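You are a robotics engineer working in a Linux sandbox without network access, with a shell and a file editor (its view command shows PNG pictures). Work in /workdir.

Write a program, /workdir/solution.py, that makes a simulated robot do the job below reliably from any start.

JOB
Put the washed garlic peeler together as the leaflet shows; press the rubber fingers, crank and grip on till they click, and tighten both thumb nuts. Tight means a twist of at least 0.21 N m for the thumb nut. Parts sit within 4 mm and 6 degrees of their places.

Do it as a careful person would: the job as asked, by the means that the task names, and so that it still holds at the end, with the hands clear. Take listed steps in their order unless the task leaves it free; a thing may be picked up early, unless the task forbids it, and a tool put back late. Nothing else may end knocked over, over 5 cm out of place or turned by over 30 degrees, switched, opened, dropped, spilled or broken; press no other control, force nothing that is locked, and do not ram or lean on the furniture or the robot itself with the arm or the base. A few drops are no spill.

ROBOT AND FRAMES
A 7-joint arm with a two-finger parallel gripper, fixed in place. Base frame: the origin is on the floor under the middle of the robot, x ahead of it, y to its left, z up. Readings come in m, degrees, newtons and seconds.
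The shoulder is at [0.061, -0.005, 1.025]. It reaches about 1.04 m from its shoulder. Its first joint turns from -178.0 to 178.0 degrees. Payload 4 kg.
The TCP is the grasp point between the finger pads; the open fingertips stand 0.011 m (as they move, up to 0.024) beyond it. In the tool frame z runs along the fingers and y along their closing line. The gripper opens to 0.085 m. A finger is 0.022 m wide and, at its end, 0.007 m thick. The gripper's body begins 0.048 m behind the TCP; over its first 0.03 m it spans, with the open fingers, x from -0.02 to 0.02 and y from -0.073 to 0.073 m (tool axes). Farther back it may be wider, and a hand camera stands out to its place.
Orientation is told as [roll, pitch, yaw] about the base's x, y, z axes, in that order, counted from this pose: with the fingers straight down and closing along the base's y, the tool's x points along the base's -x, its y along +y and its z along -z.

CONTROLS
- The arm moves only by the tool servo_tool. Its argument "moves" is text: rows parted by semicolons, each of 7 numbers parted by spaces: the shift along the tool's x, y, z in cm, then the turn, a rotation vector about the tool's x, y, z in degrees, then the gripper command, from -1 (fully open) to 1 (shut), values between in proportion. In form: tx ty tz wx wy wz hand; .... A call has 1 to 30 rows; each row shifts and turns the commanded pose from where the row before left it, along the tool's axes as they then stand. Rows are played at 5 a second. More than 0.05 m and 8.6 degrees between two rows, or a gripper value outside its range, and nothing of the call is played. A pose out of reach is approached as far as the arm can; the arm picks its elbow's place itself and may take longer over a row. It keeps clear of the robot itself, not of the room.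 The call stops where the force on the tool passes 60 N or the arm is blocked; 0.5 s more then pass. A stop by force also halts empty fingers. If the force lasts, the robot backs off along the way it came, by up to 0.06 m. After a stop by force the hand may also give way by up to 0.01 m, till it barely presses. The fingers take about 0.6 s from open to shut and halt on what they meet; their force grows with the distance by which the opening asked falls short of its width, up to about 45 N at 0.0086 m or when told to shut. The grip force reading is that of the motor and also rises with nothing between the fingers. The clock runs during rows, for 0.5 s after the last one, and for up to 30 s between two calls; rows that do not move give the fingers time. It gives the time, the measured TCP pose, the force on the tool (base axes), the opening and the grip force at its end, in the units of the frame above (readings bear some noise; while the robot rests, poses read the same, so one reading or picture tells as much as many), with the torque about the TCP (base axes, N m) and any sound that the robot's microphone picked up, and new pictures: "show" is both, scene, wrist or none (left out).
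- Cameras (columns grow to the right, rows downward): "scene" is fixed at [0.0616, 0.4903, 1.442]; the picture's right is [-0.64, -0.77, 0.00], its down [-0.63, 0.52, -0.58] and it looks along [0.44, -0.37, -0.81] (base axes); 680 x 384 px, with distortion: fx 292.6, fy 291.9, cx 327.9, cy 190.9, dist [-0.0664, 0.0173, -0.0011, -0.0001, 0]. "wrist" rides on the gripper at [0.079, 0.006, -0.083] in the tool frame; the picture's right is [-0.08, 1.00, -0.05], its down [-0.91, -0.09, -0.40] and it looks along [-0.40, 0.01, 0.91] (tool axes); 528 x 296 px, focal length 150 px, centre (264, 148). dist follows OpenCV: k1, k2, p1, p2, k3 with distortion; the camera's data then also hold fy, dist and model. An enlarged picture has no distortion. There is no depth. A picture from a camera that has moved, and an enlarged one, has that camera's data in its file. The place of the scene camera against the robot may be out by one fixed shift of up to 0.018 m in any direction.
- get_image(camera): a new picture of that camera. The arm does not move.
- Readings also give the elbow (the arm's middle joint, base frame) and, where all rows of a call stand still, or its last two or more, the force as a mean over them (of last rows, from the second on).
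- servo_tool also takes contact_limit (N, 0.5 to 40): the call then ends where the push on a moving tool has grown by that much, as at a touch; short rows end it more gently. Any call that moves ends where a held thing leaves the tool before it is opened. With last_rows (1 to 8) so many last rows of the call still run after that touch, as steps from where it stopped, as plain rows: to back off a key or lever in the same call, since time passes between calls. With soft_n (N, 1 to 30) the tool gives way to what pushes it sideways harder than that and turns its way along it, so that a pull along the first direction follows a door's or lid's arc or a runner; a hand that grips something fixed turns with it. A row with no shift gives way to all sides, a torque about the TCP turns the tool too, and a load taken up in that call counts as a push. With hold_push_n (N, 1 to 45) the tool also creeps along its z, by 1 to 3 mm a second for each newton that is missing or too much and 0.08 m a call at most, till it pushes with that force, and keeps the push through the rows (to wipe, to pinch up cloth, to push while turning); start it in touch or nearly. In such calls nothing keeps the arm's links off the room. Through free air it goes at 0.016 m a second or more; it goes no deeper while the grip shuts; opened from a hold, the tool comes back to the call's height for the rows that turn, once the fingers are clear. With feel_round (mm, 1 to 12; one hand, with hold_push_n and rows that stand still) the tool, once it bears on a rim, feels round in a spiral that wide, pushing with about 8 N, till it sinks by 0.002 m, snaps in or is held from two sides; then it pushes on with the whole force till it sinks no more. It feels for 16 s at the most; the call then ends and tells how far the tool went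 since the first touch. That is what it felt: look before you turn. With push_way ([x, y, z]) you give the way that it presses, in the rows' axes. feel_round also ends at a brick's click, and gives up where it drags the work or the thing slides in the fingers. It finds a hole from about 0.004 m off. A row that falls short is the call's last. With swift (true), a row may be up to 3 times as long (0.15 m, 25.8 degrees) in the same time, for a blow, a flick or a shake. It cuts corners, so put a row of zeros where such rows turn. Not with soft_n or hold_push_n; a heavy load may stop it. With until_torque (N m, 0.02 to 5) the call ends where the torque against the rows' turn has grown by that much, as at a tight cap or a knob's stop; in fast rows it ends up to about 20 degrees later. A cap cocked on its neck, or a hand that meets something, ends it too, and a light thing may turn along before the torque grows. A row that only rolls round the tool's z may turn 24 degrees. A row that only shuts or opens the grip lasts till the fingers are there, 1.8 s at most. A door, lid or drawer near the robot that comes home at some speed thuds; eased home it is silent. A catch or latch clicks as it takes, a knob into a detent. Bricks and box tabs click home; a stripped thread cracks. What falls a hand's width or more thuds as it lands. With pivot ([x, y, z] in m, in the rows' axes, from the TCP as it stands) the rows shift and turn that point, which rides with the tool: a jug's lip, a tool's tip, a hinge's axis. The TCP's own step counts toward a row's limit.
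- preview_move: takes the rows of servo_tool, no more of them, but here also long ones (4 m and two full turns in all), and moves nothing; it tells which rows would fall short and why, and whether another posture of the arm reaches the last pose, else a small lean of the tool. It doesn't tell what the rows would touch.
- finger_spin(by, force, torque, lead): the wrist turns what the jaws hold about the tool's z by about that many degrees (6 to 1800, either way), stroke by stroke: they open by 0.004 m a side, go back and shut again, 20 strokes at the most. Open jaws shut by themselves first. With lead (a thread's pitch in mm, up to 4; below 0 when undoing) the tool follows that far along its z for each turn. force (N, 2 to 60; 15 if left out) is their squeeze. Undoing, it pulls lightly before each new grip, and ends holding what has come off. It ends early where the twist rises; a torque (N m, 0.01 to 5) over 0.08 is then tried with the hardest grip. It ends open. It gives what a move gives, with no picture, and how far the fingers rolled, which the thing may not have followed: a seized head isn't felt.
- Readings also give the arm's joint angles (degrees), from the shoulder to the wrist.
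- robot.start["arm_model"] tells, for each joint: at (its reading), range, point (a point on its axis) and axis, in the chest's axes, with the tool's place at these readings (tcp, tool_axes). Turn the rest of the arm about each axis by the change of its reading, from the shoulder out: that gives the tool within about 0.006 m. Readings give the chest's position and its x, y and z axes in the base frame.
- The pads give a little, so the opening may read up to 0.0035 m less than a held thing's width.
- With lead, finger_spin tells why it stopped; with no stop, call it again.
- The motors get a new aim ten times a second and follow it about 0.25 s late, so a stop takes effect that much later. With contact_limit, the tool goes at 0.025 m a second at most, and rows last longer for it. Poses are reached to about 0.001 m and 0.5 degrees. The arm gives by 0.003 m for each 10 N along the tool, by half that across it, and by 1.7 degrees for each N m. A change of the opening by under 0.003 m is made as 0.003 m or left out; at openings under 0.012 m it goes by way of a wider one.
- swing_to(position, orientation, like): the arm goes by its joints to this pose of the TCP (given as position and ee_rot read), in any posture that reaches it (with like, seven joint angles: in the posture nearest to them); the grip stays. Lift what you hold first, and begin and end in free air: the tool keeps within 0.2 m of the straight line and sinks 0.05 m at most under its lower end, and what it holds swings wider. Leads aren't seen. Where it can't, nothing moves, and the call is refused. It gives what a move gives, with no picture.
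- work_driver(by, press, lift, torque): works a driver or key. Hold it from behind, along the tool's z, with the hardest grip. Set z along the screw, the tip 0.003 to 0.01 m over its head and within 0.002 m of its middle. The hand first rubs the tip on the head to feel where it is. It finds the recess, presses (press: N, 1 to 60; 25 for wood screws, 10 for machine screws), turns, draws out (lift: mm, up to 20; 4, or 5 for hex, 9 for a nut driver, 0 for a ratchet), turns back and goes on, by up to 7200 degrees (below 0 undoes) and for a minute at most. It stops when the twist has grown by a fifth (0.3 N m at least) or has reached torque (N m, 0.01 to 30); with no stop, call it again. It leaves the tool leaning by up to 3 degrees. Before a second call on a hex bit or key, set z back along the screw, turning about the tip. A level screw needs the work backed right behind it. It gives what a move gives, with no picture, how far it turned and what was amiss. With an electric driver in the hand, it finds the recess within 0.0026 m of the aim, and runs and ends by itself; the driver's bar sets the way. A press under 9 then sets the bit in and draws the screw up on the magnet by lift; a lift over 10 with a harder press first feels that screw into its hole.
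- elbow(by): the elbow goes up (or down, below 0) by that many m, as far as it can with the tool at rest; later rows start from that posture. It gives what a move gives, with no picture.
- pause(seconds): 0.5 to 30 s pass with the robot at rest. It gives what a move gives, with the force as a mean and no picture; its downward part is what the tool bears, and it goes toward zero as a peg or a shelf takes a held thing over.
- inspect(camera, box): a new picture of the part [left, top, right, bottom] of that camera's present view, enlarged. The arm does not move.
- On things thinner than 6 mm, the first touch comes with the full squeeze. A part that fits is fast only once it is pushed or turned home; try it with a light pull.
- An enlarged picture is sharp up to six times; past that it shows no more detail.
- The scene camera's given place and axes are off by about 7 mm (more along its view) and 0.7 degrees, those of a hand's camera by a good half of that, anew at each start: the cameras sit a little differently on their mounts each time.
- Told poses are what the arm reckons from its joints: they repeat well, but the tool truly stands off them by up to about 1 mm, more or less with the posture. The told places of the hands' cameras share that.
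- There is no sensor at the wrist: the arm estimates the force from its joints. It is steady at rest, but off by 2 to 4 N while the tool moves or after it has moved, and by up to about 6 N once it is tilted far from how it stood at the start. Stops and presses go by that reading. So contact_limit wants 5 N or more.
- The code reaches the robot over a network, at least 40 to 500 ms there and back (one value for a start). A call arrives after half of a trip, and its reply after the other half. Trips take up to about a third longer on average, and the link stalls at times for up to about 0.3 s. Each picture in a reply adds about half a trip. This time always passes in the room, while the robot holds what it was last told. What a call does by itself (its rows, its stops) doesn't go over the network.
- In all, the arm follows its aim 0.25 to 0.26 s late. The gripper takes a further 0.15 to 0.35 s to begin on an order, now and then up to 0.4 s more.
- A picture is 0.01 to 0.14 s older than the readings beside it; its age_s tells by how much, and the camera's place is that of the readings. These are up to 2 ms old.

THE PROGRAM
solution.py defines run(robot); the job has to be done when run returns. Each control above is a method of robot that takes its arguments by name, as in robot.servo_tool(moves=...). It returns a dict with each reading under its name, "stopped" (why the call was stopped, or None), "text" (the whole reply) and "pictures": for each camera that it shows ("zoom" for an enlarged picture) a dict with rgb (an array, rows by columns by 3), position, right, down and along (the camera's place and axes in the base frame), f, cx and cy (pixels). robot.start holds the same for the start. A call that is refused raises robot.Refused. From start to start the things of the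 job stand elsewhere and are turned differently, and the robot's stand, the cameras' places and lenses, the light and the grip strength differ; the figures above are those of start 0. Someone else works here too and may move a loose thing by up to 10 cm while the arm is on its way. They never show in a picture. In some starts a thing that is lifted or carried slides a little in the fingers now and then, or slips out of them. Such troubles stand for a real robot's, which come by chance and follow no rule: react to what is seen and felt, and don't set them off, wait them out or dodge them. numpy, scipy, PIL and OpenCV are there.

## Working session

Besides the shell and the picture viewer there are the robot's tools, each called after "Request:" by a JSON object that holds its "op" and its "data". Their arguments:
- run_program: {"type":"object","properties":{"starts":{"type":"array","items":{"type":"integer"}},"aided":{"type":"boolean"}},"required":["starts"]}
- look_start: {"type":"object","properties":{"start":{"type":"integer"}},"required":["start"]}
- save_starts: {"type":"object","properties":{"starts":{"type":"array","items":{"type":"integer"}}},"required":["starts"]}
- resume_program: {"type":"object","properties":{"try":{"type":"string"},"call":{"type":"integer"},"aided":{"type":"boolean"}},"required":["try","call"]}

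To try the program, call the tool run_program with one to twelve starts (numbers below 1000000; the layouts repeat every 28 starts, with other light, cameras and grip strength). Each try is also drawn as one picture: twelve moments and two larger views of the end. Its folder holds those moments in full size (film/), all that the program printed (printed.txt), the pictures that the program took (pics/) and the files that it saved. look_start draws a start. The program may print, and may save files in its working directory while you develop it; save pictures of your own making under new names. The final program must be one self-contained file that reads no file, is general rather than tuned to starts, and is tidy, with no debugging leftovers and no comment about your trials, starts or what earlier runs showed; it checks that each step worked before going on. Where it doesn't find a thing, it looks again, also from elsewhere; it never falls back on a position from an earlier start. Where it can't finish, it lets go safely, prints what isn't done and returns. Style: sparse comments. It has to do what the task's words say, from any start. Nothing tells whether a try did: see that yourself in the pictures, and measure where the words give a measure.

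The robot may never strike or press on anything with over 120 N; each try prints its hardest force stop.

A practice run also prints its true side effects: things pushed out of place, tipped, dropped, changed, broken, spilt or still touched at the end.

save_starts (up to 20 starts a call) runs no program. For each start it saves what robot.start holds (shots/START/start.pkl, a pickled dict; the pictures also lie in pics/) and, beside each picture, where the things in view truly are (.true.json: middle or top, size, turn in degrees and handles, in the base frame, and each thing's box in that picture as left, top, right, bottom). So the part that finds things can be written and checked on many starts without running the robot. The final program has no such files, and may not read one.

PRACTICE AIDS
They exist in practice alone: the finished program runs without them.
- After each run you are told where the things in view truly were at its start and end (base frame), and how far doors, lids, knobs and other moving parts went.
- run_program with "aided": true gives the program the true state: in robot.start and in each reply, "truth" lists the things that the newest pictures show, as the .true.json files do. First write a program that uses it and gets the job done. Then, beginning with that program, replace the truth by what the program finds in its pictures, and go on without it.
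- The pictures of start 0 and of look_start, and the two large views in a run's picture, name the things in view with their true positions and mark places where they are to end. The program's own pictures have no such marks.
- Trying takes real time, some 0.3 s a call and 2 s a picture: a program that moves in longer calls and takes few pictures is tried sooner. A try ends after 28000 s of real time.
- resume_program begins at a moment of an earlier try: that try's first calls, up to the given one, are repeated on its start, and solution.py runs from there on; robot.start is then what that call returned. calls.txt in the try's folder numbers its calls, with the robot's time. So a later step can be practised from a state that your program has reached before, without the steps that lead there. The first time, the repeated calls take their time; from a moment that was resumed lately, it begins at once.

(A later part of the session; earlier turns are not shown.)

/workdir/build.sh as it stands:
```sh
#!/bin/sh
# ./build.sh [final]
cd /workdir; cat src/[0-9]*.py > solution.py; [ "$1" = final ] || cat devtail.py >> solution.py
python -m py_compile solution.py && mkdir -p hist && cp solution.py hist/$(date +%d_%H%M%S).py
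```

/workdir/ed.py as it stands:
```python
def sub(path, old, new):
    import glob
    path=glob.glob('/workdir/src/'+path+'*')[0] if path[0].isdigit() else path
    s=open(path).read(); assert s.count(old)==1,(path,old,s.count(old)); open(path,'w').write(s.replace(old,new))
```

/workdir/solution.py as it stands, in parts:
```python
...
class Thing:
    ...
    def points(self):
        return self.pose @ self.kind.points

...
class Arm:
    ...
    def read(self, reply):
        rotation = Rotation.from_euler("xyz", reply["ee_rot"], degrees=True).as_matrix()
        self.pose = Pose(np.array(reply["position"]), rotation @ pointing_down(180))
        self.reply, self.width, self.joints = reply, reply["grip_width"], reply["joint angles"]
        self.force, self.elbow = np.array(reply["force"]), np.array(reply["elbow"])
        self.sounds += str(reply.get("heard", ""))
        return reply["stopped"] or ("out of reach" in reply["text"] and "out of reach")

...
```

```bash
cd /workdir && cat src/50_eyes.py src/60_bench.py
```

```text
# ---------------------------------------------------------------- the hand and its camera

def hand_boxes(width):
    """The gripper as boxes (x, y and z ranges in the tool frame); the two pads come first."""
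    y, tip = width / MM / 2, fingertip(width) / MM
    halves = [[(-11, 11), (y, y + 7), (tip - 38, tip)],
              [(-8, 8), (y + 7, y + 14), (tip - 38, tip - 6)],
              [(-18, 18), (y + 1, y + 15), (tip - 56, tip - 38)],
              [(-14, 14), (y + 7, y + 31), (-48, tip - 50)],
              [(-20, 20), (0, 58 + 0.36 * y), (-80, -46)]]
    boxes = [[x, sorted(np.multiply(span, side)), z] for x, span, z in halves for side in (1, -1)]
    return MM * np.array(boxes + [[(-38, 38), (-55, 55), (-110, -78)], [(-53, 95), (-25, 25), (-125, -80)],
                                  [(-47, 78), (-47, 47), (-190, -110)], [(-48, 48), (-48, 48), (-330, -190)]])


def corners(boxes):
    return np.array([[x, y, z] for xs, ys, zs in boxes for x in xs for y in ys for z in zs])


def lowest(boxes, tool):
    return tool.p[2] + (boxes * tool.R[2][:, None]).min(2).sum(1).min()


def gaps(boxes, tool, cloud, far=0.025):
    """For each box, how far it stays from the nearest point."""
    points = tool.inv @ cloud[cloud[:, 2] > lowest(boxes, tool) - far]
    for k in 1, 0, 2:
        points = points[(points[:, k] > boxes[:, k].min() - far) & (points[:, k] < boxes[:, k].max() + far)]
    out = np.maximum(0, np.maximum(boxes[..., 0] - points[:, None], points[:, None] - boxes[..., 1]))
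    return np.sqrt(np.einsum("ijk,ijk->ij", out, out).min(0, initial=far ** 2))


def roofed(boxes, tool, cloud):
    """Whether one of the points is in the way when the boxes come straight down to this pose."""
    for box in boxes:
        reach = tool @ corners([box])
        near = cloud[cloud[:, 2] > reach[:, 2].min()]
        for k in 0, 1:
            near = near[(near[:, k] > reach[:, k].min()) & (near[:, k] < reach[:, k].max())]
        t = ((tool.inv @ near)[..., None] - box) / (tool.R[2][:, None] + 1e-9)
        if np.any(t.max(2).min(1) > np.maximum(0, t.min(2).max(1))):
            return True
    return False


@cache
def jaws_kind(millimetres):
    boxes = hand_boxes(millimetres * MM)[:10] + [-1.2 * MM, 1.2 * MM]
    return Kind("jaws", BLACK, [Prism(rectangle(*x, *y), *z) for x, y, z in boxes])


def pad_solids(width):
    """The two pads with their rounded ends, in the frame PAD_FRAME of the tool."""
    y, tip = width / MM / 2 + 0.14, fingertip(width) / MM
    corner = level(np.linspace(0, 90, 7))[:, :2] * 5 + [6, tip - 5]
    outline = np.r_[[[11, tip - 37]], corner, (corner * [-1, 1])[::-1], [[-11, tip - 37]]]
    return [Prism(outline, y, y + 6.55, scale=MM), Prism(outline, -y - 6.55, -y, scale=MM)]


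PAD_FRAME = Pose(np.zeros(3), np.c_[X, Z, -Y])


def find_plate(view, table):
    """The green base plate's rough pose, or None."""
    r, g, b = cv2.GaussianBlur(view.rgb, (0, 0), 0.8).transpose(2, 0, 1)
    green = (g - r) / (r + g + b + 30) * (g > 0.9 * b)
    best, pose = 0.6, None
    for limit in 0.0, 0.03, 0.07, 0.12:
        for border in cv2.findContours(np.uint8(green > limit), cv2.RETR_LIST, cv2.CHAIN_APPROX_NONE)[0]:
            if len(border) < 40:
                continue
            points = np.float32(view.on_plane(border[:, 0], table + PLATE_EDGE * MM)[:, :2])
            middle, sides, angle = cv2.minAreaRect(points)
            short, long = np.sort(sides) + 1e-6
            score = cv2.contourArea(points) / short / long - abs(np.log(long / 0.19)) - abs(np.log(short / 0.134))
            if score > best:
                best, pose = score, upright([*middle, table], angle + 90 * (sides[1] > sides[0]))
    return pose


def calibrate(plate_views, pad_views, base):
    """Fits the camera's seat on the hand, the plate's pose and the size of the parts, all together."""
    def unpack(x):
        return Pose(x[:3] * MM, turn(x[3:6])), upright(base.p + x[6:9] * MM, base.yaw + x[9]), (0.96 + x[10] / 100) * MM

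    def misses(x):
        error, pose, scale = unpack(x)
        out = []
        for view, points, normals, found, _ in seen:
            places = view.tool @ (PAD_FRAME @ points) if view in pad_views else pose @ (points * scale)
            out.append(np.sum(normals * (view.project(places, view.told @ error) - found), 1))
        return np.concatenate(out)

    x = np.zeros(11)
    for stage, (slide, reach) in enumerate([(60, 14), (20, 8), (0, 4), (0, 2), (20, 5), (8, 3), (0, 2.5), (0, 2)]):
        error, pose, scale = unpack(x)
        seen = []
        for view in plate_views + pad_views * (stage >= 4):
            view.camera = view.told @ error
            if view in pad_views:
                line = contour(view, pad_solids(view.width), view.tool @ PAD_FRAME, blockers=None)
                _, along, across = line.points.T - [[0], [fingertip(view.width)], [0]]
                inner_face = (along > -30 * MM) & (abs(across) < view.width / 2 + 2 * MM)
                line = line[line.outer & (inner_face | (along > -9 * MM))]
                points = line.points
            else:
                line = contour(view, [Prism(PLATE, 0, PLATE_EDGE, scale=scale)], pose, spacing=5)
                line = line[line.outer & (line.points[:, 2] > 0.99 * PLATE_EDGE * scale)]
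                points = line.points / scale
            if len(line) < 20:
                continue
            if slide:
                line.pixels += best_shift(view, line, slide)[0]
            offset, weight = find_edges(view, line, reach)
            seen.append((view, points, line.normals, line.pixels + line.normals * offset[:, None], weight))
        if len(seen) < 3:
            raise Trouble("the base isn't seen well enough")
        x = solve(misses, x, np.concatenate([s[-1] for s in seen]), reach / 2, [0.05] * 3 + [3] * 3 + [1e-3] * 5)
    return *unpack(x), np.mean(abs(misses(x)) < 1)


class Eyes:
    def __init__(self, robot, arm):
        self.robot, self.arm = robot, arm
        self.lens = View(robot.start["pictures"]["wrist"])
        self.mount, self.error = arm.first_pose.inv @ self.lens.told, upright([0, 0, 0])

    def with_hand(self, view, tool):
        view.tool, view.width = tool, self.arm.width
        view.hand = [Thing(jaws_kind(round(view.width / MM)), tool)]
        return view

    def imagine(self, tool):
        """What the camera would cover with the tool at this pose."""
        view = copy(self.lens)
        view.camera = tool @ self.mount @ self.error
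        return self.with_hand(view, tool)

    def zoom(self, box):
        reply = self.robot.inspect(camera="wrist", box=[int(v) for v in box])
        view = View(reply["pictures"]["zoom"], self.error)
        return self.with_hand(view, view.told @ self.mount.inv)

    def overview(self):
        return self.zoom(np.tile(self.lens.size, 2) * [0.197, 0, 0.803, 0.61])

    def look(self, points, margin=0.012):
        view = self.imagine(self.arm.pose)
        pixels, pad = view.project(points), margin / view.pixel_size(points.mean(0))
        low = np.clip(pixels.min(0) - pad, 0, view.size - 30)
        return self.zoom([*low, *np.clip(pixels.max(0) + pad + 1, low + 30, view.size)])


# ---------------------------------------------------------------- what lies where

WORK_DEPTH = 0.283  # rough guess of the table's depth under the shoulder, good only for aiming the first pictures
LOOKOUT = 0.36
TOUR = (0.35, -42, 0), (0.35, 0, 0), (0.35, 42, 0), (0.55, 28, 20), (0.55, 0, 20), (0.55, -28, 20)
SUSPECT, SEEN, PLAIN, CERTAIN = 0.12, 0.42, 0.56, 0.7


class Bench:
    """Knows what lies where, keeps that up to date by looking, and moves the hand clear of it."""

    def __init__(self, robot):
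        self.robot, self.arm = robot, Arm(robot)
        self.eyes = Eyes(robot, self.arm)
        self.table = self.arm.shoulder[2] - WORK_DEPTH
        self.loose, self.built, self.boards, self.mistakes = [], [], [], []
        self.held, self.due = None, None

    def others(self, *things):
        return [other for other in self.loose + self.built + self.boards if other not in things]

    def cloud(self, *without):
        return np.concatenate([np.zeros((0, 3)), *(thing.points for thing in self.others(*without))])

    def part(self, name):
        return next(thing for thing in self.built if thing.kind.name == name)

    def missing(self):
        have = [thing.kind for thing in [*self.loose, *self.built, self.held] if thing]
        return [kind for kind in self.kinds.values() if have.count(kind) < kind.count]

    def travel(self, goal):
        """Up, across and down; a long way leads over all loose things, as they may have been moved."""
        def clear(tool):
            return all(lowest(boxes, tool @ seat) > floor + 0.02 and gaps(boxes, tool @ seat, cloud).min() > 0.018
                       for boxes, seat in bodies)

        arm, cloud = self.arm, self.cloud()
        bodies = [(hand_boxes(max(arm.width, arm.opening)), upright([0, 0, 0]))]
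        if self.held:
            bodies.append((self.held.kind.box[None], self.held.pose))
        else:
            arm.untangle(arm.bearing(goal.p), self.table + LOOKOUT)
        floor = self.table
        if norm((goal.p - arm.pose.p)[:2]) > 0.13:
            floor = max((thing.points[:, 2].max() for thing in self.loose), default=self.table + 0.035)
        if not self.built:
            floor = np.inf
        for height in self.table + np.arange(0.06, LOOKOUT + 0.01, 0.02):
            if height > floor and all(clear(arm.eased(q)) for q in arm.crossing(goal, height)):
                break
        way = arm.crossing(goal, height)
        for _ in range(2):
            stop = arm.glide(*arm.crossing(goal, height))
            arm.lift_elbow()
            if not stop and arm.pose.p[2] > goal.p[2] + 2 * MM:
                stop = arm.glide(goal, step=0.02)
            if stop != "out of reach":
                break
        if stop and "left the tool" not in stop:
            arm.retrace(way)
        if stop:
            raise (OutOfReach if stop == "out of reach" else Trouble)(f"the arm was stopped on its way: {stop}")

    def lookout(self, bearing, radius, lean=0, height=LOOKOUT):
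        bearing = np.clip(bearing, -FARTHEST_LEFT, FARTHEST_LEFT + 12)
        place = np.r_[(self.arm.shoulder + level(bearing) * radius)[:2], self.table + height]
        tool, cloud = Pose(place, turn(Z * bearing) @ turn(-Y * lean) @ pointing_down(0)), self.cloud()
        while roofed(hand_boxes(WIDEST) + [-0.02, 0.02], self.arm.eased(tool), cloud):
            tool = tool.moved(Z * 0.02)
        with suppress(OutOfReach):
            self.travel(tool)

    def tour(self, bearing, breadth=1.0):
        """Stops at places from which the whole table is seen."""
        side = breadth * (1 if wrap(self.arm.bearing(self.arm.pose.p) - bearing) < 0 else -1)
        for radius, angle, lean in TOUR:
            yield self.lookout(bearing + angle * side, radius, lean)

    def spot_base(self):
        for bearing in None, 0, 50, -50, 100, -100:
            if bearing is not None:
                self.lookout(bearing, 0.45, 15)
            for camera in "scene", "wrist":
                base = find_plate(View(self.robot.get_image(camera=camera)["pictures"][camera]), self.table)
                if base and norm(base.p - self.arm.shoulder) < 1:
                    return base
        raise Trouble("the base isn't found")

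    def get_bearings(self):
        """Calibrates the camera on the base and the jaws, which gives the table's height too, and finds all things."""
        self.eyes.error = upright([0, 0, 0])
        base, eyes = self.spot_base(), self.eyes
        bearing = self.arm.bearing(base.p)
        views, plates, pads = [], [], []
        for _ in self.tour(bearing):
            views.append(eyes.overview())
            plates.append(eyes.look(ring(base.p, 0.14)))
        guesses = [guess for guess in (find_plate(view, self.table) for view in views) if guess] or [base]
        base = min(guesses, key=lambda a: sum(norm(a.p - b.p) for b in guesses))
        for spin, self.arm.opening in (-120, WIDEST), (0, 0.05), (120, 0.018):
            self.travel(Pose(base.p + Z * 0.18, pointing_down(bearing + spin)))
            plates.append(eyes.look(ring(base.p, 0.13)))
            pads.append(eyes.look(self.arm.pose @ corners(hand_boxes(self.arm.width)[:2]), 0.006))
        eyes.error, base, self.scale, quality = calibrate(plates, pads, base)
        if quality < 0.7:
            raise Trouble("the pictures of the base don't agree")
        for view in views:
            view.camera = view.told @ eyes.error
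        self.table, self.kinds, self.finder = base.p[2], make_kinds(self.scale), Finder(views, base)
        self.built = [Thing(self.kinds["base"], base)]
        self.take_stock(views)
        self.known_table = cv2.convexHull(np.float32([thing.middle[:2] for thing in self.loose + self.built]))

    def whole_table(self):
        bearings = self.arm.bearing(self.part("base").middle) + np.arange(-70, 71, 10)
        return np.concatenate([self.arm.shoulder + level(bearings) * radius for radius in (0.15, 0.97)])

    def take_stock(self, views):
        leaflet = self.finder.leaflet(views, self.arm.shoulder, self.arm.bearing(self.part("base").middle), self.table)
        self.boards, self.loose = [leaflet] * int(leaflet.score > 0.5), []
        self.collect(views, self.whole_table(), every_way=False)
        for thing in self.loose:
            thing.sure = True
        self.collect(views, self.whole_table())

    def suspects(self, views, area, least, every_way=True, decks=()):
        """Yields what may be missing parts, likeliest first: on that area of the table, on decks, or on their seat."""
        def worth(thing):
            bottom = thing.points[:, 2].min()
            taken = self.loose + [t for t in self.built if t.kind.radius < SMALL and t.middle[2] > bottom]
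            doubts = sum(1 + 9 * (t.kind is thing.kind or t.kind.radius < SMALL) for t in taken if overlap(t, thing))
            doubts += sum(t.kind is thing.kind and overlap(t, thing) for t in self.mistakes)
            return thing.score * 0.5 ** doubts * (0.17 < norm((thing.middle - self.arm.shoulder)[:2]) < 1)

        missing, others, found = self.missing(), self.others(), []
        raised = [(ring(t.middle, t.kind.radius), t.pose.p[2] + t.kind.deck) for t in decks if t.kind.deck]
        for area, z in [(area, self.table), *raised] if missing else ():
            found += self.finder.candidates(views, missing, area, z, others, every_way, on_table=z == self.table)
        if decks and self.due and self.due.kind in missing:
            found.append(self.finder.settle(views, self.due, others, 4 * MM, on_table=False))
        if decks:
            found = [replace(t, score=t.score * openness(views, t, others) ** 2) for t in found if t.score > least]
        while found and worth(thing := max(found, key=worth)) > least:
            found = [t for t in found if not (t.kind is thing.kind and overlap(t, thing))]
            if thing.kind in self.missing():
                yield thing

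    def collect(self, views, area, every_way=True):
        for thing in self.suspects(views, area, SEEN, every_way):
            self.loose.append(thing)

    def forget_moved(self, views, things):
        for thing in things:
            others = self.others(thing)
            good = [view for view in views if view.sees(thing.points[::9], others).mean() > 0.7]
            if good and self.finder.rate(good, thing, others) < 0.3:
                self.loose.remove(thing)

    def review(self, place):
        """Checks from where the hand is that things round a place still lie there; finds those that were moved."""
        views = [self.eyes.look(ring(place, 0.17))]
        self.forget_moved(views, [t for t in self.loose if norm(t.middle - place) < 0.17 + t.kind.radius])
        self.collect(views, ring(place, 0.25))

    def views_round(self, place, span):
        bearing, radius = self.arm.bearing(place), norm((place - self.arm.shoulder)[:2])
        views = []
        for side in -1, 1:
            self.lookout(bearing + side * 6 / radius, np.clip(radius - 0.1, 0.33, 0.6), 20 * (radius > 0.4))
            views.append(self.eyes.look(ring(np.r_[place[:2], self.table], span)))
        return views

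    def hunting_grounds(self, place):
        """Yields pictures and their area: round a place, then on and round the peeler, then of the whole table."""
        base = self.part("base").middle
        if norm((place - base)[:2]) > 0.15:
            yield self.views_round(place, 0.2), ring(place, 0.3)
        views = self.views_round(base, 0.17)
        self.follow_rotor(views[0])
        yield views, ring(base, 0.3)
        for breadth in 1.3, 0.7:
            yield [self.eyes.overview() for _ in self.tour(self.arm.bearing(base), breadth)], self.whole_table()

    def search(self, place):
        for views, area in self.hunting_grounds(place):
            self.forget_moved(views, list(self.loose))
            limit = len(self.mistakes) + 2
            for thing in self.suspects(views, area, SUSPECT, decks=self.loose + self.built):
                (self.loose if self.scrutinise(thing) else self.mistakes).append(thing)
                if len(self.mistakes) >= limit:
                    break
            if not self.missing():
                return

    def scrutinise(self, thing):
        """Looks at a thing from three sides to see just how it lies; tells whether it is there at all."""
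        arm, views, others = self.arm, [], self.others(thing)
        bearing, radius = arm.bearing(thing.middle), norm((thing.middle - arm.shoulder)[:2])
        for back, side in (0.03, -0.17), (0.16, 0), (0.03, 0.17):
            offset = level(bearing) * max(0.27, radius - back) + level(bearing + 90) * side
            nearest = np.interp(heading(offset), (FARTHEST_LEFT - 25, FARTHEST_LEFT), (0.31, 0.44))
            self.lookout(heading(offset), np.clip(norm(offset), nearest, 0.72), 18 * (radius > 0.45), 0.21)
            views.append(self.eyes.look(thing.points, 0.03))
        found = self.finder.resolve(views, thing, others, self.table)
        if found.score < PLAIN or any(t.kind is thing.kind and norm(t.middle - found.middle) < 0.01 for t in others):
            return False
        thing.pose, thing.score, thing.sure = self.squared(found), found.score, True
        return True

    def squared(self, thing):
        """Its pose, rounded to one of its usual attitudes and to the table's height where it is near them."""
        off = min((tip - thing.pose.tilt for tip in thing.kind.tips), key=abs)
        if abs(np.radians(off)) * thing.kind.radius < 1.8 * MM:
            thing = thing.carried(about(thing.middle, off, unit(cross(Z, thing.pose.axis))))
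        gap = thing.points[:, 2].min() - self.table
        return thing.pose.moved(-Z * gap * (gap < 2.5 * MM))

    def follow_rotor(self, view):
        """Notes how the rotor has turned, as long as it lies open."""
        group = [thing for thing in self.built if thing.kind.name in ("rotor", "finger")]
        if self.built[-1] in group:
            motion = turn_on_shaft(view, group, self.others(*group))
            for thing in group:
                thing.pose = motion @ thing.pose

    def find_peeler(self):
        """Finds the base anew, with all that stands on it."""
        base = self.part("base")
        views = self.views_round(base.middle, 0.22)
        found = self.finder.candidates(views, [base.kind], ring(base.middle, 0.3), self.table)[0]
        motion = min((found.turned(angle).pose @ base.pose.inv for angle in (0, 180)), key=lambda m: abs(m.yaw))
        if found.score > 0.25 and norm(motion @ base.points - base.points).max() > 4 * MM:
            for thing in self.built:
                thing.pose = upright(motion.p * [1, 1, 0], motion.yaw) @ thing.pose

    def examine(self, thing, least):
        """Corrects a loose thing's pose by a close look; tells whether that shows it plainly enough."""
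        def worth(guess):
            explained = np.log(1 + len(outline(view, [guess], others)))
            return guess.score + 0.12 * explained + 0.015 * guess.pose.axis @ thing.pose.axis

        view, others = self.eyes.look(thing.points), self.others(thing)
        guesses = [thing, thing.upended()] if 180 in thing.kind.tips and not thing.lying else [thing]
        found = max((self.finder.settle([view], guess, others, 8 * MM, on_table=False) for guess in guesses), key=worth)
        if found.score > least:
            thing.pose, thing.score = found.pose, found.score
        return found.score > least

    def free_spots(self, thing):
        """A few bare places on the table within easy reach, with their costs."""
        hull = self.known_table[:, 0]
        cells = grid(hull.min(0), hull.max(0), 0.015, self.table).reshape(-1, 3)
        inside = np.array([cv2.pointPolygonTest(self.known_table, tuple(cell[:2]), True) for cell in cells])
        room = cKDTree(self.cloud(thing)[::3, :2]).query(cells[:, :2], distance_upper_bound=0.2)[0] - thing.kind.radius
        costs = (np.maximum(0, 0.07 - room) / 0.03) ** 2 + np.maximum(0, 0.04 - inside) / 0.04
        costs += ((norm((cells - self.arm.shoulder)[:, :2]) - 0.47) / 0.16) ** 4 + norm(cells - thing.middle) / 0.25
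        costs[(inside < 0) | (room < min(0.012, room[inside >= 0].max()))] = np.inf
        spots = []
        while len(spots) < 4 and np.isfinite(costs.min()):
            spots.append((costs.min(), cells[costs.argmin()]))
            costs[norm(cells - spots[-1][1]) < 0.07] = np.inf
        return spots
```

```bash
cd /workdir && export OMP_NUM_THREADS=1 && python - <<'E'
from ed import sub
sub('70', """    width, yaws = (np.ptp(kind.points[:, 0]), (90, 270)) if overturned and kind.period else (kind.width, range(0, 360, 15))
""", """    by_its_ends = overturned and kind.period
    width, yaws = (np.ptp(kind.points[:, 0]), (90, 270)) if by_its_ends else (kind.width, range(0, 360, 15))
""")
E
./build.sh final && awk 'length>120{print FILENAME": "FNR": "$0}' solution.py; grep -n "STRESS\s*=\|DRILL\s*=" devtail.py
cat > /tmp/names.py <<'E'
import ast, builtins, sys, symtable
src=open(sys.argv[1]).read()
tree=ast.parse(src)
top=symtable.symtable(src,'s','exec')
defined={s.get_name() for s in top.get_symbols() if s.is_assigned() or s.is_imported() or s.is_namespace()}
used=set()
def walk(t):
    for s in t.get_symbols():
        if s.is_referenced() and (s.is_global() or t is top): used.add(s.get_name())
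        if t.get_type()=='function' and s.is_local() and s.is_assigned() and not s.is_referenced() and s.get_name()!='_':
            inner=set()
            def w2(c):
                for x in c.get_symbols():
                    if x.is_free(): inner.add(x.get_name())
                for cc in c.get_children(): w2(cc)
            for c in t.get_children(): w2(c)
            if s.get_name() not in inner: print('unused local', t.get_name(), s.get_name())
        if t.get_type()=='function' and s.is_local() and s.get_name() in defined: print('shadow', t.get_name(), s.get_name())
    for c in t.get_children(): walk(c)
walk(top)
print('undefined', sorted(n for n in used-defined if not hasattr(builtins,n)))
print('unused', sorted(defined-used))
attrs={n.attr for n in ast.walk(tree) if isinstance(n,ast.Attribute) and isinstance(n.ctx, ast.Load)}
for c in [n for n in tree.body if isinstance(n,ast.ClassDef)]:
    for f in c.body:
        if isinstance(f,ast.FunctionDef) and f.name not in attrs and not f.name.startswith('__'): print('unused method',c.name,f.name)
stores={n.attr for n in ast.walk(tree) if isinstance(n,ast.Attribute) and isinstance(n.ctx, ast.Store)}
print('stored never loaded', stores-attrs)
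E
python /tmp/names.py solution.py; cat devtail.py
```

```text
22:STRESS = 0
157:DRILL = 0
shadow cross a
shadow level a
shadow between a
shadow aligning a
shadow crossings a
shadow surface a
shadow surface ring
shadow __init__ outline
shadow edges run
shadow edges outline
shadow surface outline
shadow surface a
shadow spread a
shadow genexpr a
shadow lonely a
unused local misses change
shadow blend a
shadow path a
shadow rows a
shadow crossing a
shadow glide a
shadow untangle pitch
shadow pad_solids outline
unused local __init__ around
unused local candidates probes
shadow leaflet run
shadow leaflet a
shadow overlap a
unused local missing have
shadow lambda a
unused local whole_table bearings
unused local worth bottom
shadow lying_grasps pitch
shadow standing_grasps pitch
shadow makeshift_grasps pitch
shadow passes a
undefined []
unused ['run']
stored never loaded set()


# ---- development only
import sys as _sys, pickle as _pickle, time as _time, traceback as _tb
np.set_printoptions(precision=1, suppress=True, linewidth=220)
_S = dict(t=0, n=0, pic=0, log=None, hook=None)
def _log(*a): print('%4d %6.1f p%03d' % (_S['n'], _S['t'], _S['pic']), *a, file=_S['log'], flush=True)
def _d(a, b): return '%s %s' % ((a.p - b.p) / MM, turn_of(a.R @ b.R.T))
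def _th(t): return '%s%s tilt%.0f s%.2f' % (t.kind.name, (t.middle / MM).round().astype(int), t.pose.tilt, t.score)
class _Rec:
    def __init__(s, robot):
        s.r, s.start, s.Refused, s.f = robot, robot.start, robot.Refused, open('rec.pkl', 'wb'); _pickle.dump(robot.start, s.f)
    def __getattr__(s, name):
        def call(**k):
            try: r = _drop(s.r, name, k) or getattr(s.r, name)(**k)
            except s.Refused as e:
                _pickle.dump((name, k, str(e)), s.f); _log('REFUSED', name, str(e)[:200]); raise
            q = dict(r); q['pictures'] = {c: dict(p, rgb=cv2.imencode('.png', p['rgb'])[1]) for c, p in (r.get('pictures') or {}).items()}
            _pickle.dump((name, k, q), s.f); s.f.flush(); _note(name, k, r)
            return r
        return call
STRESS = 0
_rng = np.random.default_rng()
def _drop(robot, name, k):
    if not _S.get('drop') or name != 'servo_tool' or len(k) > 1: return None
    rows = k['moves'].split('; '); n, w = _S['drop']
    if not rows[0].endswith(' 1.0000'): _S['drop'] = None; return None
    if n >= len(rows): _S['drop'] = n - len(rows), w; return None
    _S['drop'] = None; g = '%.3f' % max(-1, 1 - 2 * (w + 7 * MM) / WIDEST)
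    rows = rows[:n] + [r.rsplit(' ', 1)[0] + ' ' + g for r in (rows[n:] + ['0 0 0 0 0 0 0'] * 3)[:2]]
    robot.servo_tool(moves='; '.join(rows)); r = robot.servo_tool(moves='0 0 0 0 0 0 1')
    _log('INJECTED DROP w%.1f' % (r['grip_width'] / MM))
    return dict(r, stopped='the held thing left the tool') if r['grip_width'] < w / 2 else r
def _stress(name, L, r):
    if name == 'Hand.fetch':
        _S['drop'] = (int(_rng.integers(1, 12)), L['arm'].width) if _rng.random() < (0.12 if L['name'] == 'finger' else 0.35) else None
def _note(name, k, r):
    _S['t'] = r.get('time', _S['t']); _S['n'] += 1; _S['pic'] += bool(r.get('pictures'))
    if r.get('stopped') or r.get('heard') or 'out of reach' in r['text'] or name in ('finger_spin', 'swing_to', 'elbow') or 'feel_round' in k:
        _log('   >', name, {a: b for a, b in k.items() if a not in ('moves', 'push_way')}, 'z%.1f' % (r['position'][2] / MM), 'F', r['force'], 'w%.1f' % (r['grip_width'] / MM),
             ' | '.join(l.replace('the force on the tool changed by as much as was asked','touch').split('; the commanded')[0][:170] for l in r['text'].split('\n') if not l.startswith(('time', 'position', 'ee_rot', 'force', 'mean force', 'wrist_t', 'grip_w', 'grasp_f', 'joint angles', 'elbow', 'chest', 'truth', 'joints allow'))))
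def _truth(L, r):
    j = L['self']; b = j.bench; seat = L['seat']; out = '%s cpu %.0f' % (seat.name, _time.process_time())
    if 'truth' in b.robot.start:
        T = b.robot.r.get_image(camera='wrist').get('truth') or []; t = j.placed[seat]; want = upright(j.place_of(seat), t.pose.yaw) @ t.kind.middle
        u = min(T, key=lambda u: norm(u['centre'] - want) + (seat.name not in u['name']), default=None)
        if u: out += ' TRUE %s %s tilt %s' % (u['name'], (u['centre'] - want) / MM, u.get('tilt'))
    return out + ' ======'
def _true(b, t):
    if 'truth' not in b.robot.start: return None, ''
    T = [u for u in b.robot.r.get_image(camera='wrist').get('truth') or [] if u['name'].endswith(t.kind.name)]
    u = min(T, key=lambda u: norm(u['centre'] - t.middle), default=None)
    return u, u and ' TRUE %s tilt %s' % (((u['centre'] - t.middle) / MM).round().astype(int), u.get('tilt')) or ''
def _pack(t): return t.kind.name, t.pose.p, t.pose.R, t.kind.points[:, 0].max() * 2
def _sample(L):
    b = L['self']; u, text = _true(b, L['found'])
    with open('samples.pkl', 'ab') as f:
        _pickle.dump(dict(n=_S['n'], thing=_S['thing'], others=[_pack(t) for t in L['others']], found=_pack(L['found']), score=L['found'].score, truth=u), f)
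    return text
_W = {
    'calibrate': lambda L, r: 'E %s %s base %s %.1f scale %.4f q %.2f' % (r[0].p / MM, turn_of(r[0].R), r[1].p / MM, r[1].yaw, r[2] / MM, r[3]),
    'Bench.take_stock': lambda L, r: ', '.join(_th(t) for t in L['self'].loose + L['self'].boards) + ' MISSING %s' % [k.name for k in L['self'].missing()],
    'Finder.candidates': lambda L, r: len(L['kinds']) < 6 and ', '.join(_th(t) for t in r[:3] if t.score > .2),
    'Bench.examine': lambda L, r: _th(L['found']) + ' WEAK' * (not r) + (_true(L['self'], L['thing'])[1] if _S.get('drill') else ''),
    'Bench.search': lambda L, r: 'missing %s' % [k.name for k in L['self'].missing()],
    'Planner.grasp': lambda L, r: r and 'cost %.1f att %s w%.0f r%.2f' % (L['best'], L['self'].arm.attitude(r.tool).round(), r.width / MM, norm((r.tool.p - L['self'].arm.shoulder)[:2])),
    'Hand.fetch': lambda L, r: '%s tool err %s width %.1f/%.1f j %s' % (L['name'], _d(L['arm'].pose.moved(-Z * .02), L['grasp'].tool), L['arm'].width / MM, L['grasp'].width / MM, np.round(L['arm'].joints).astype(int)),
    'Hand.check_hold': lambda L, r: '%s%s change %s score %.2f w %.1f' % (L['thing'].kind.name, '*' * L['may_have_slid'], _d(L['bench'].held.pose, _S['held']), L['best'], L['arm'].width / MM),
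    'Hand.set_down': lambda L, r: r and '%s att %s j %s' % (_th(r), L['arm'].attitude(L['tool']).round(), np.round(L['arm'].joints).astype(int)),
    'Hand.lay_aside': lambda L, r: 'at %s' % (L['spot'] / MM),
    'Job.sight': lambda L, r: '%s moved %s score %.2f' % (L['seat'].parent, (L['self'].place_of(L['seat']) - L['entry'])[:2] / MM, L['score'](L['found'])),
    'Job.install': lambda L, r: None,
    'Hand.lower': lambda L, r: L['self'].bench.held and 'err %s F %s' % (_d(L['self'].arm.pose, L['tool']), L['self'].arm.force),
    'Job.mount': _truth,
    'Job.spin': lambda L, r: '%s rolled %.0f %s' % (r, L['rolled'], 'truth' in L['self'].bench.robot.start and [(u['name'][-3:], round(u['centre'][2] * 1000), u['yaw'], u['tilt']) for u in L['self'].bench.robot.r.get_image(camera='wrist')['truth'] if u['name'][-3:] in ('nut', 'lid')]),
    'Job.glance': lambda L, r: '%s %s score %.2f' % (r, _d(L['found'].pose, L['thing'].pose), L['score']),
    'Hand.press': lambda L, r: 'way %s now %s F %s' % (L['way'] / MM, _d(L['arm'].pose, L['start']), L['arm'].force),
    'Hand.press_on': lambda L, r: 'end [ %.1f]' % r,
    'Bench.scrutinise': lambda L, r: '%s %s %s' % (r, _th(L['found']), _sample(L)),
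    'Job.measure': lambda L, r: '%s off %s z %.1f tilt %.1f score %.2f' % (L['seat'].name, (r - L['self'].place_of(L['seat'])) / MM, (r[2] - L['bench'].table) / L['bench'].scale, L['found'].pose.tilt, L['score']),
}
def _watch():
    M = _sys.monitoring; M.use_tool_id(3, 'dev'); names = {}
    for n in _W:
        c = eval(n).__code__; names[c] = n; M.set_local_events(3, c, M.events.PY_RETURN | M.events.PY_START)
    def start(c, o):
        if names[c] == 'Job.install' and _S.get('live'): _save(_sys._getframe(1).f_locals['self'])
        if names[c] == 'Bench.scrutinise': _S['thing'] = _pack(_sys._getframe(1).f_locals['thing'])
        if names[c] == 'Hand.check_hold': _S['held'] = _sys._getframe(1).f_locals['self'].bench.held.pose
    def ret(c, o, r):
        L = _sys._getframe(1).f_locals
        try:
            s = _W[names[c]](L, r)
            if s: _log(names[c].split('.')[-1], s)
        except Exception as e: _log(names[c], 'log error', repr(e))
        if _S['hook']: _S['hook'](names[c], L, r)
    M.register_callback(3, M.events.PY_RETURN, ret); M.register_callback(3, M.events.PY_START, start)
    def init(s, m): Exception.__init__(s, m); _log('TROUBLE', m); _S['hook'] and _S['hook']('Trouble', _sys._getframe(1).f_locals, m)
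    Trouble.__init__ = init
def _save(job):
    b = job.bench; pack = lambda ts: [(t.kind.name, t.pose.p, t.pose.R, t.kind.points[:, 0].max() * 2) for t in ts]
    if not b.held:
        with open('states.pkl', 'ab') as f:
            _pickle.dump(dict(n=_S['n'], p=job.arm.pose.p, loose=pack(b.loose), built=pack(b.built), boards=pack(b.boards), table=b.table, scale=b.scale,
                              error=(b.eyes.error.p, b.eyes.error.R), mount=(b.eyes.mount.p, b.eyes.mount.R), cast=b.finder.cast, known=b.known_table, left=len(job.to_do)), f)
def _stream(path):
    with open(path, 'rb') as f:
        while True:
            try: yield _pickle.load(f)
            except Exception: return
def _resume(robot):
    """Restores the program's state saved at the start of an install() in an earlier run."""
    import glob
    d, st = min(((f[:-11], s) for f in glob.glob('/workdir/runs/*/states.pkl') for s in _stream(f)), key=lambda x: norm(x[1]['p'] - robot.start['position']))
    _log('RESUME', d, st['n'], norm(st['p'] - robot.start['position'])); _S['n'] = st['n']
    first = next(_stream(d + '/rec.pkl')); now = robot.start
    robot.start = dict(first, **{k: v for k, v in now.items() if k not in ('pictures', 'arm_model')})
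    def bearings(b):
        b.table, b.scale, b.known_table = st['table'], st['scale'], st['known']; b.kinds = make_kinds(b.scale)
        b.eyes.error, b.eyes.mount = Pose(*st['error']), Pose(*st['mount']); b.finder = Finder.__new__(Finder); b.finder.cast = st['cast']; b.arm.opening = b.arm.width
        for k in 'loose', 'built', 'boards': setattr(b, k, [Thing(b.kinds.get(n) or leaflet_kind(w), Pose(p, R)) for n, p, R, w in st[k]])
        j = _sys._getframe(1).f_locals['self']; j.placed = dict(zip(STEPS, b.built[1:])); del j.to_do[:-st['left']]
    Bench.get_bearings = bearings
def drill(robot):
    """Drops each part on the way to the base, finds it and stands it up again."""
    job = Job(robot); b, hand, arm = job.bench, job.hand, job.arm; _S['hook'] = None
    b.get_bearings(); _save(job)
    def stand(kind, near):
        thing = None
        for _ in range(4):
            if not b.held:
                if not thing and kind in b.missing(): b.search(hand.last_place)
                thing = thing or (min((t for t in b.loose if t.kind is kind), key=lambda t: id(t) in near) if kind.count > 1 and kind not in b.missing() else hand.approach(kind))
                hand.fetch(thing, hand.planner.table_goals(thing))
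            thing = hand.set_down()
            if thing and thing.pose.tilt < 5: return thing
        raise Trouble('not stood up')
    for name in 'stopper bush nut finger collar grip crank rotor pan lid drum crank bush stopper'.split():
        kind = b.kinds[name]; _S['drill'] = False
        try:
            thing = hand.approach(kind); goals = hand.planner.table_goals(thing); hand.fetch(thing, goals)
            _S['drop'] = int(_rng.integers(2, 10)), arm.width
            base = b.part('base').middle
            try: b.travel(Pose(base + Z * .13, pointing_down(arm.bearing(base)))); b.lookout(arm.bearing(base), .4, 0, .2)
            except Trouble: hand.back_off()
            _S['drill'] = True; near = [id(t) for t in b.loose]; keep = list(b.loose)
            t = job.attempt(2, stand, kind, near); _log('DRILL OK', name, _true(b, t)[1])
        except Trouble as e:
            _log('DRILL FAILED', name, e); _S['drop'] = None
            try:
                if b.held: hand.lay_aside()
                if kind in b.missing() and kind.count == 1:
                    b.lookout(arm.bearing(arm.pose.p), .4); t = Thing(kind, upright(arm.pose.p)); u = _true(b, t)[0]
                    if u: t.pose = upright(u['centre'] - kind.middle, u['yaw']); b.scrutinise(t); b.loose.append(t)
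            except Trouble: hand.back_off()
            while kind in b.missing(): kind.count -= 1
DRILL = 0
_run = drill if DRILL else run
def run(robot):
    _S['log'] = open('log.txt', 'w'); _S['live'] = True; _S['hook'] = STRESS and _stress; _watch(); robot = _Rec(robot)
    try:
        if robot.start['time'] > 1 and 'experiment' in globals(): return experiment(robot)
        if robot.start['time'] > 1: _resume(robot)
        _run(robot)
    except Exception: _log(_tb.format_exc()); print(_tb.format_exc()[-600:])
    _log('END')
```

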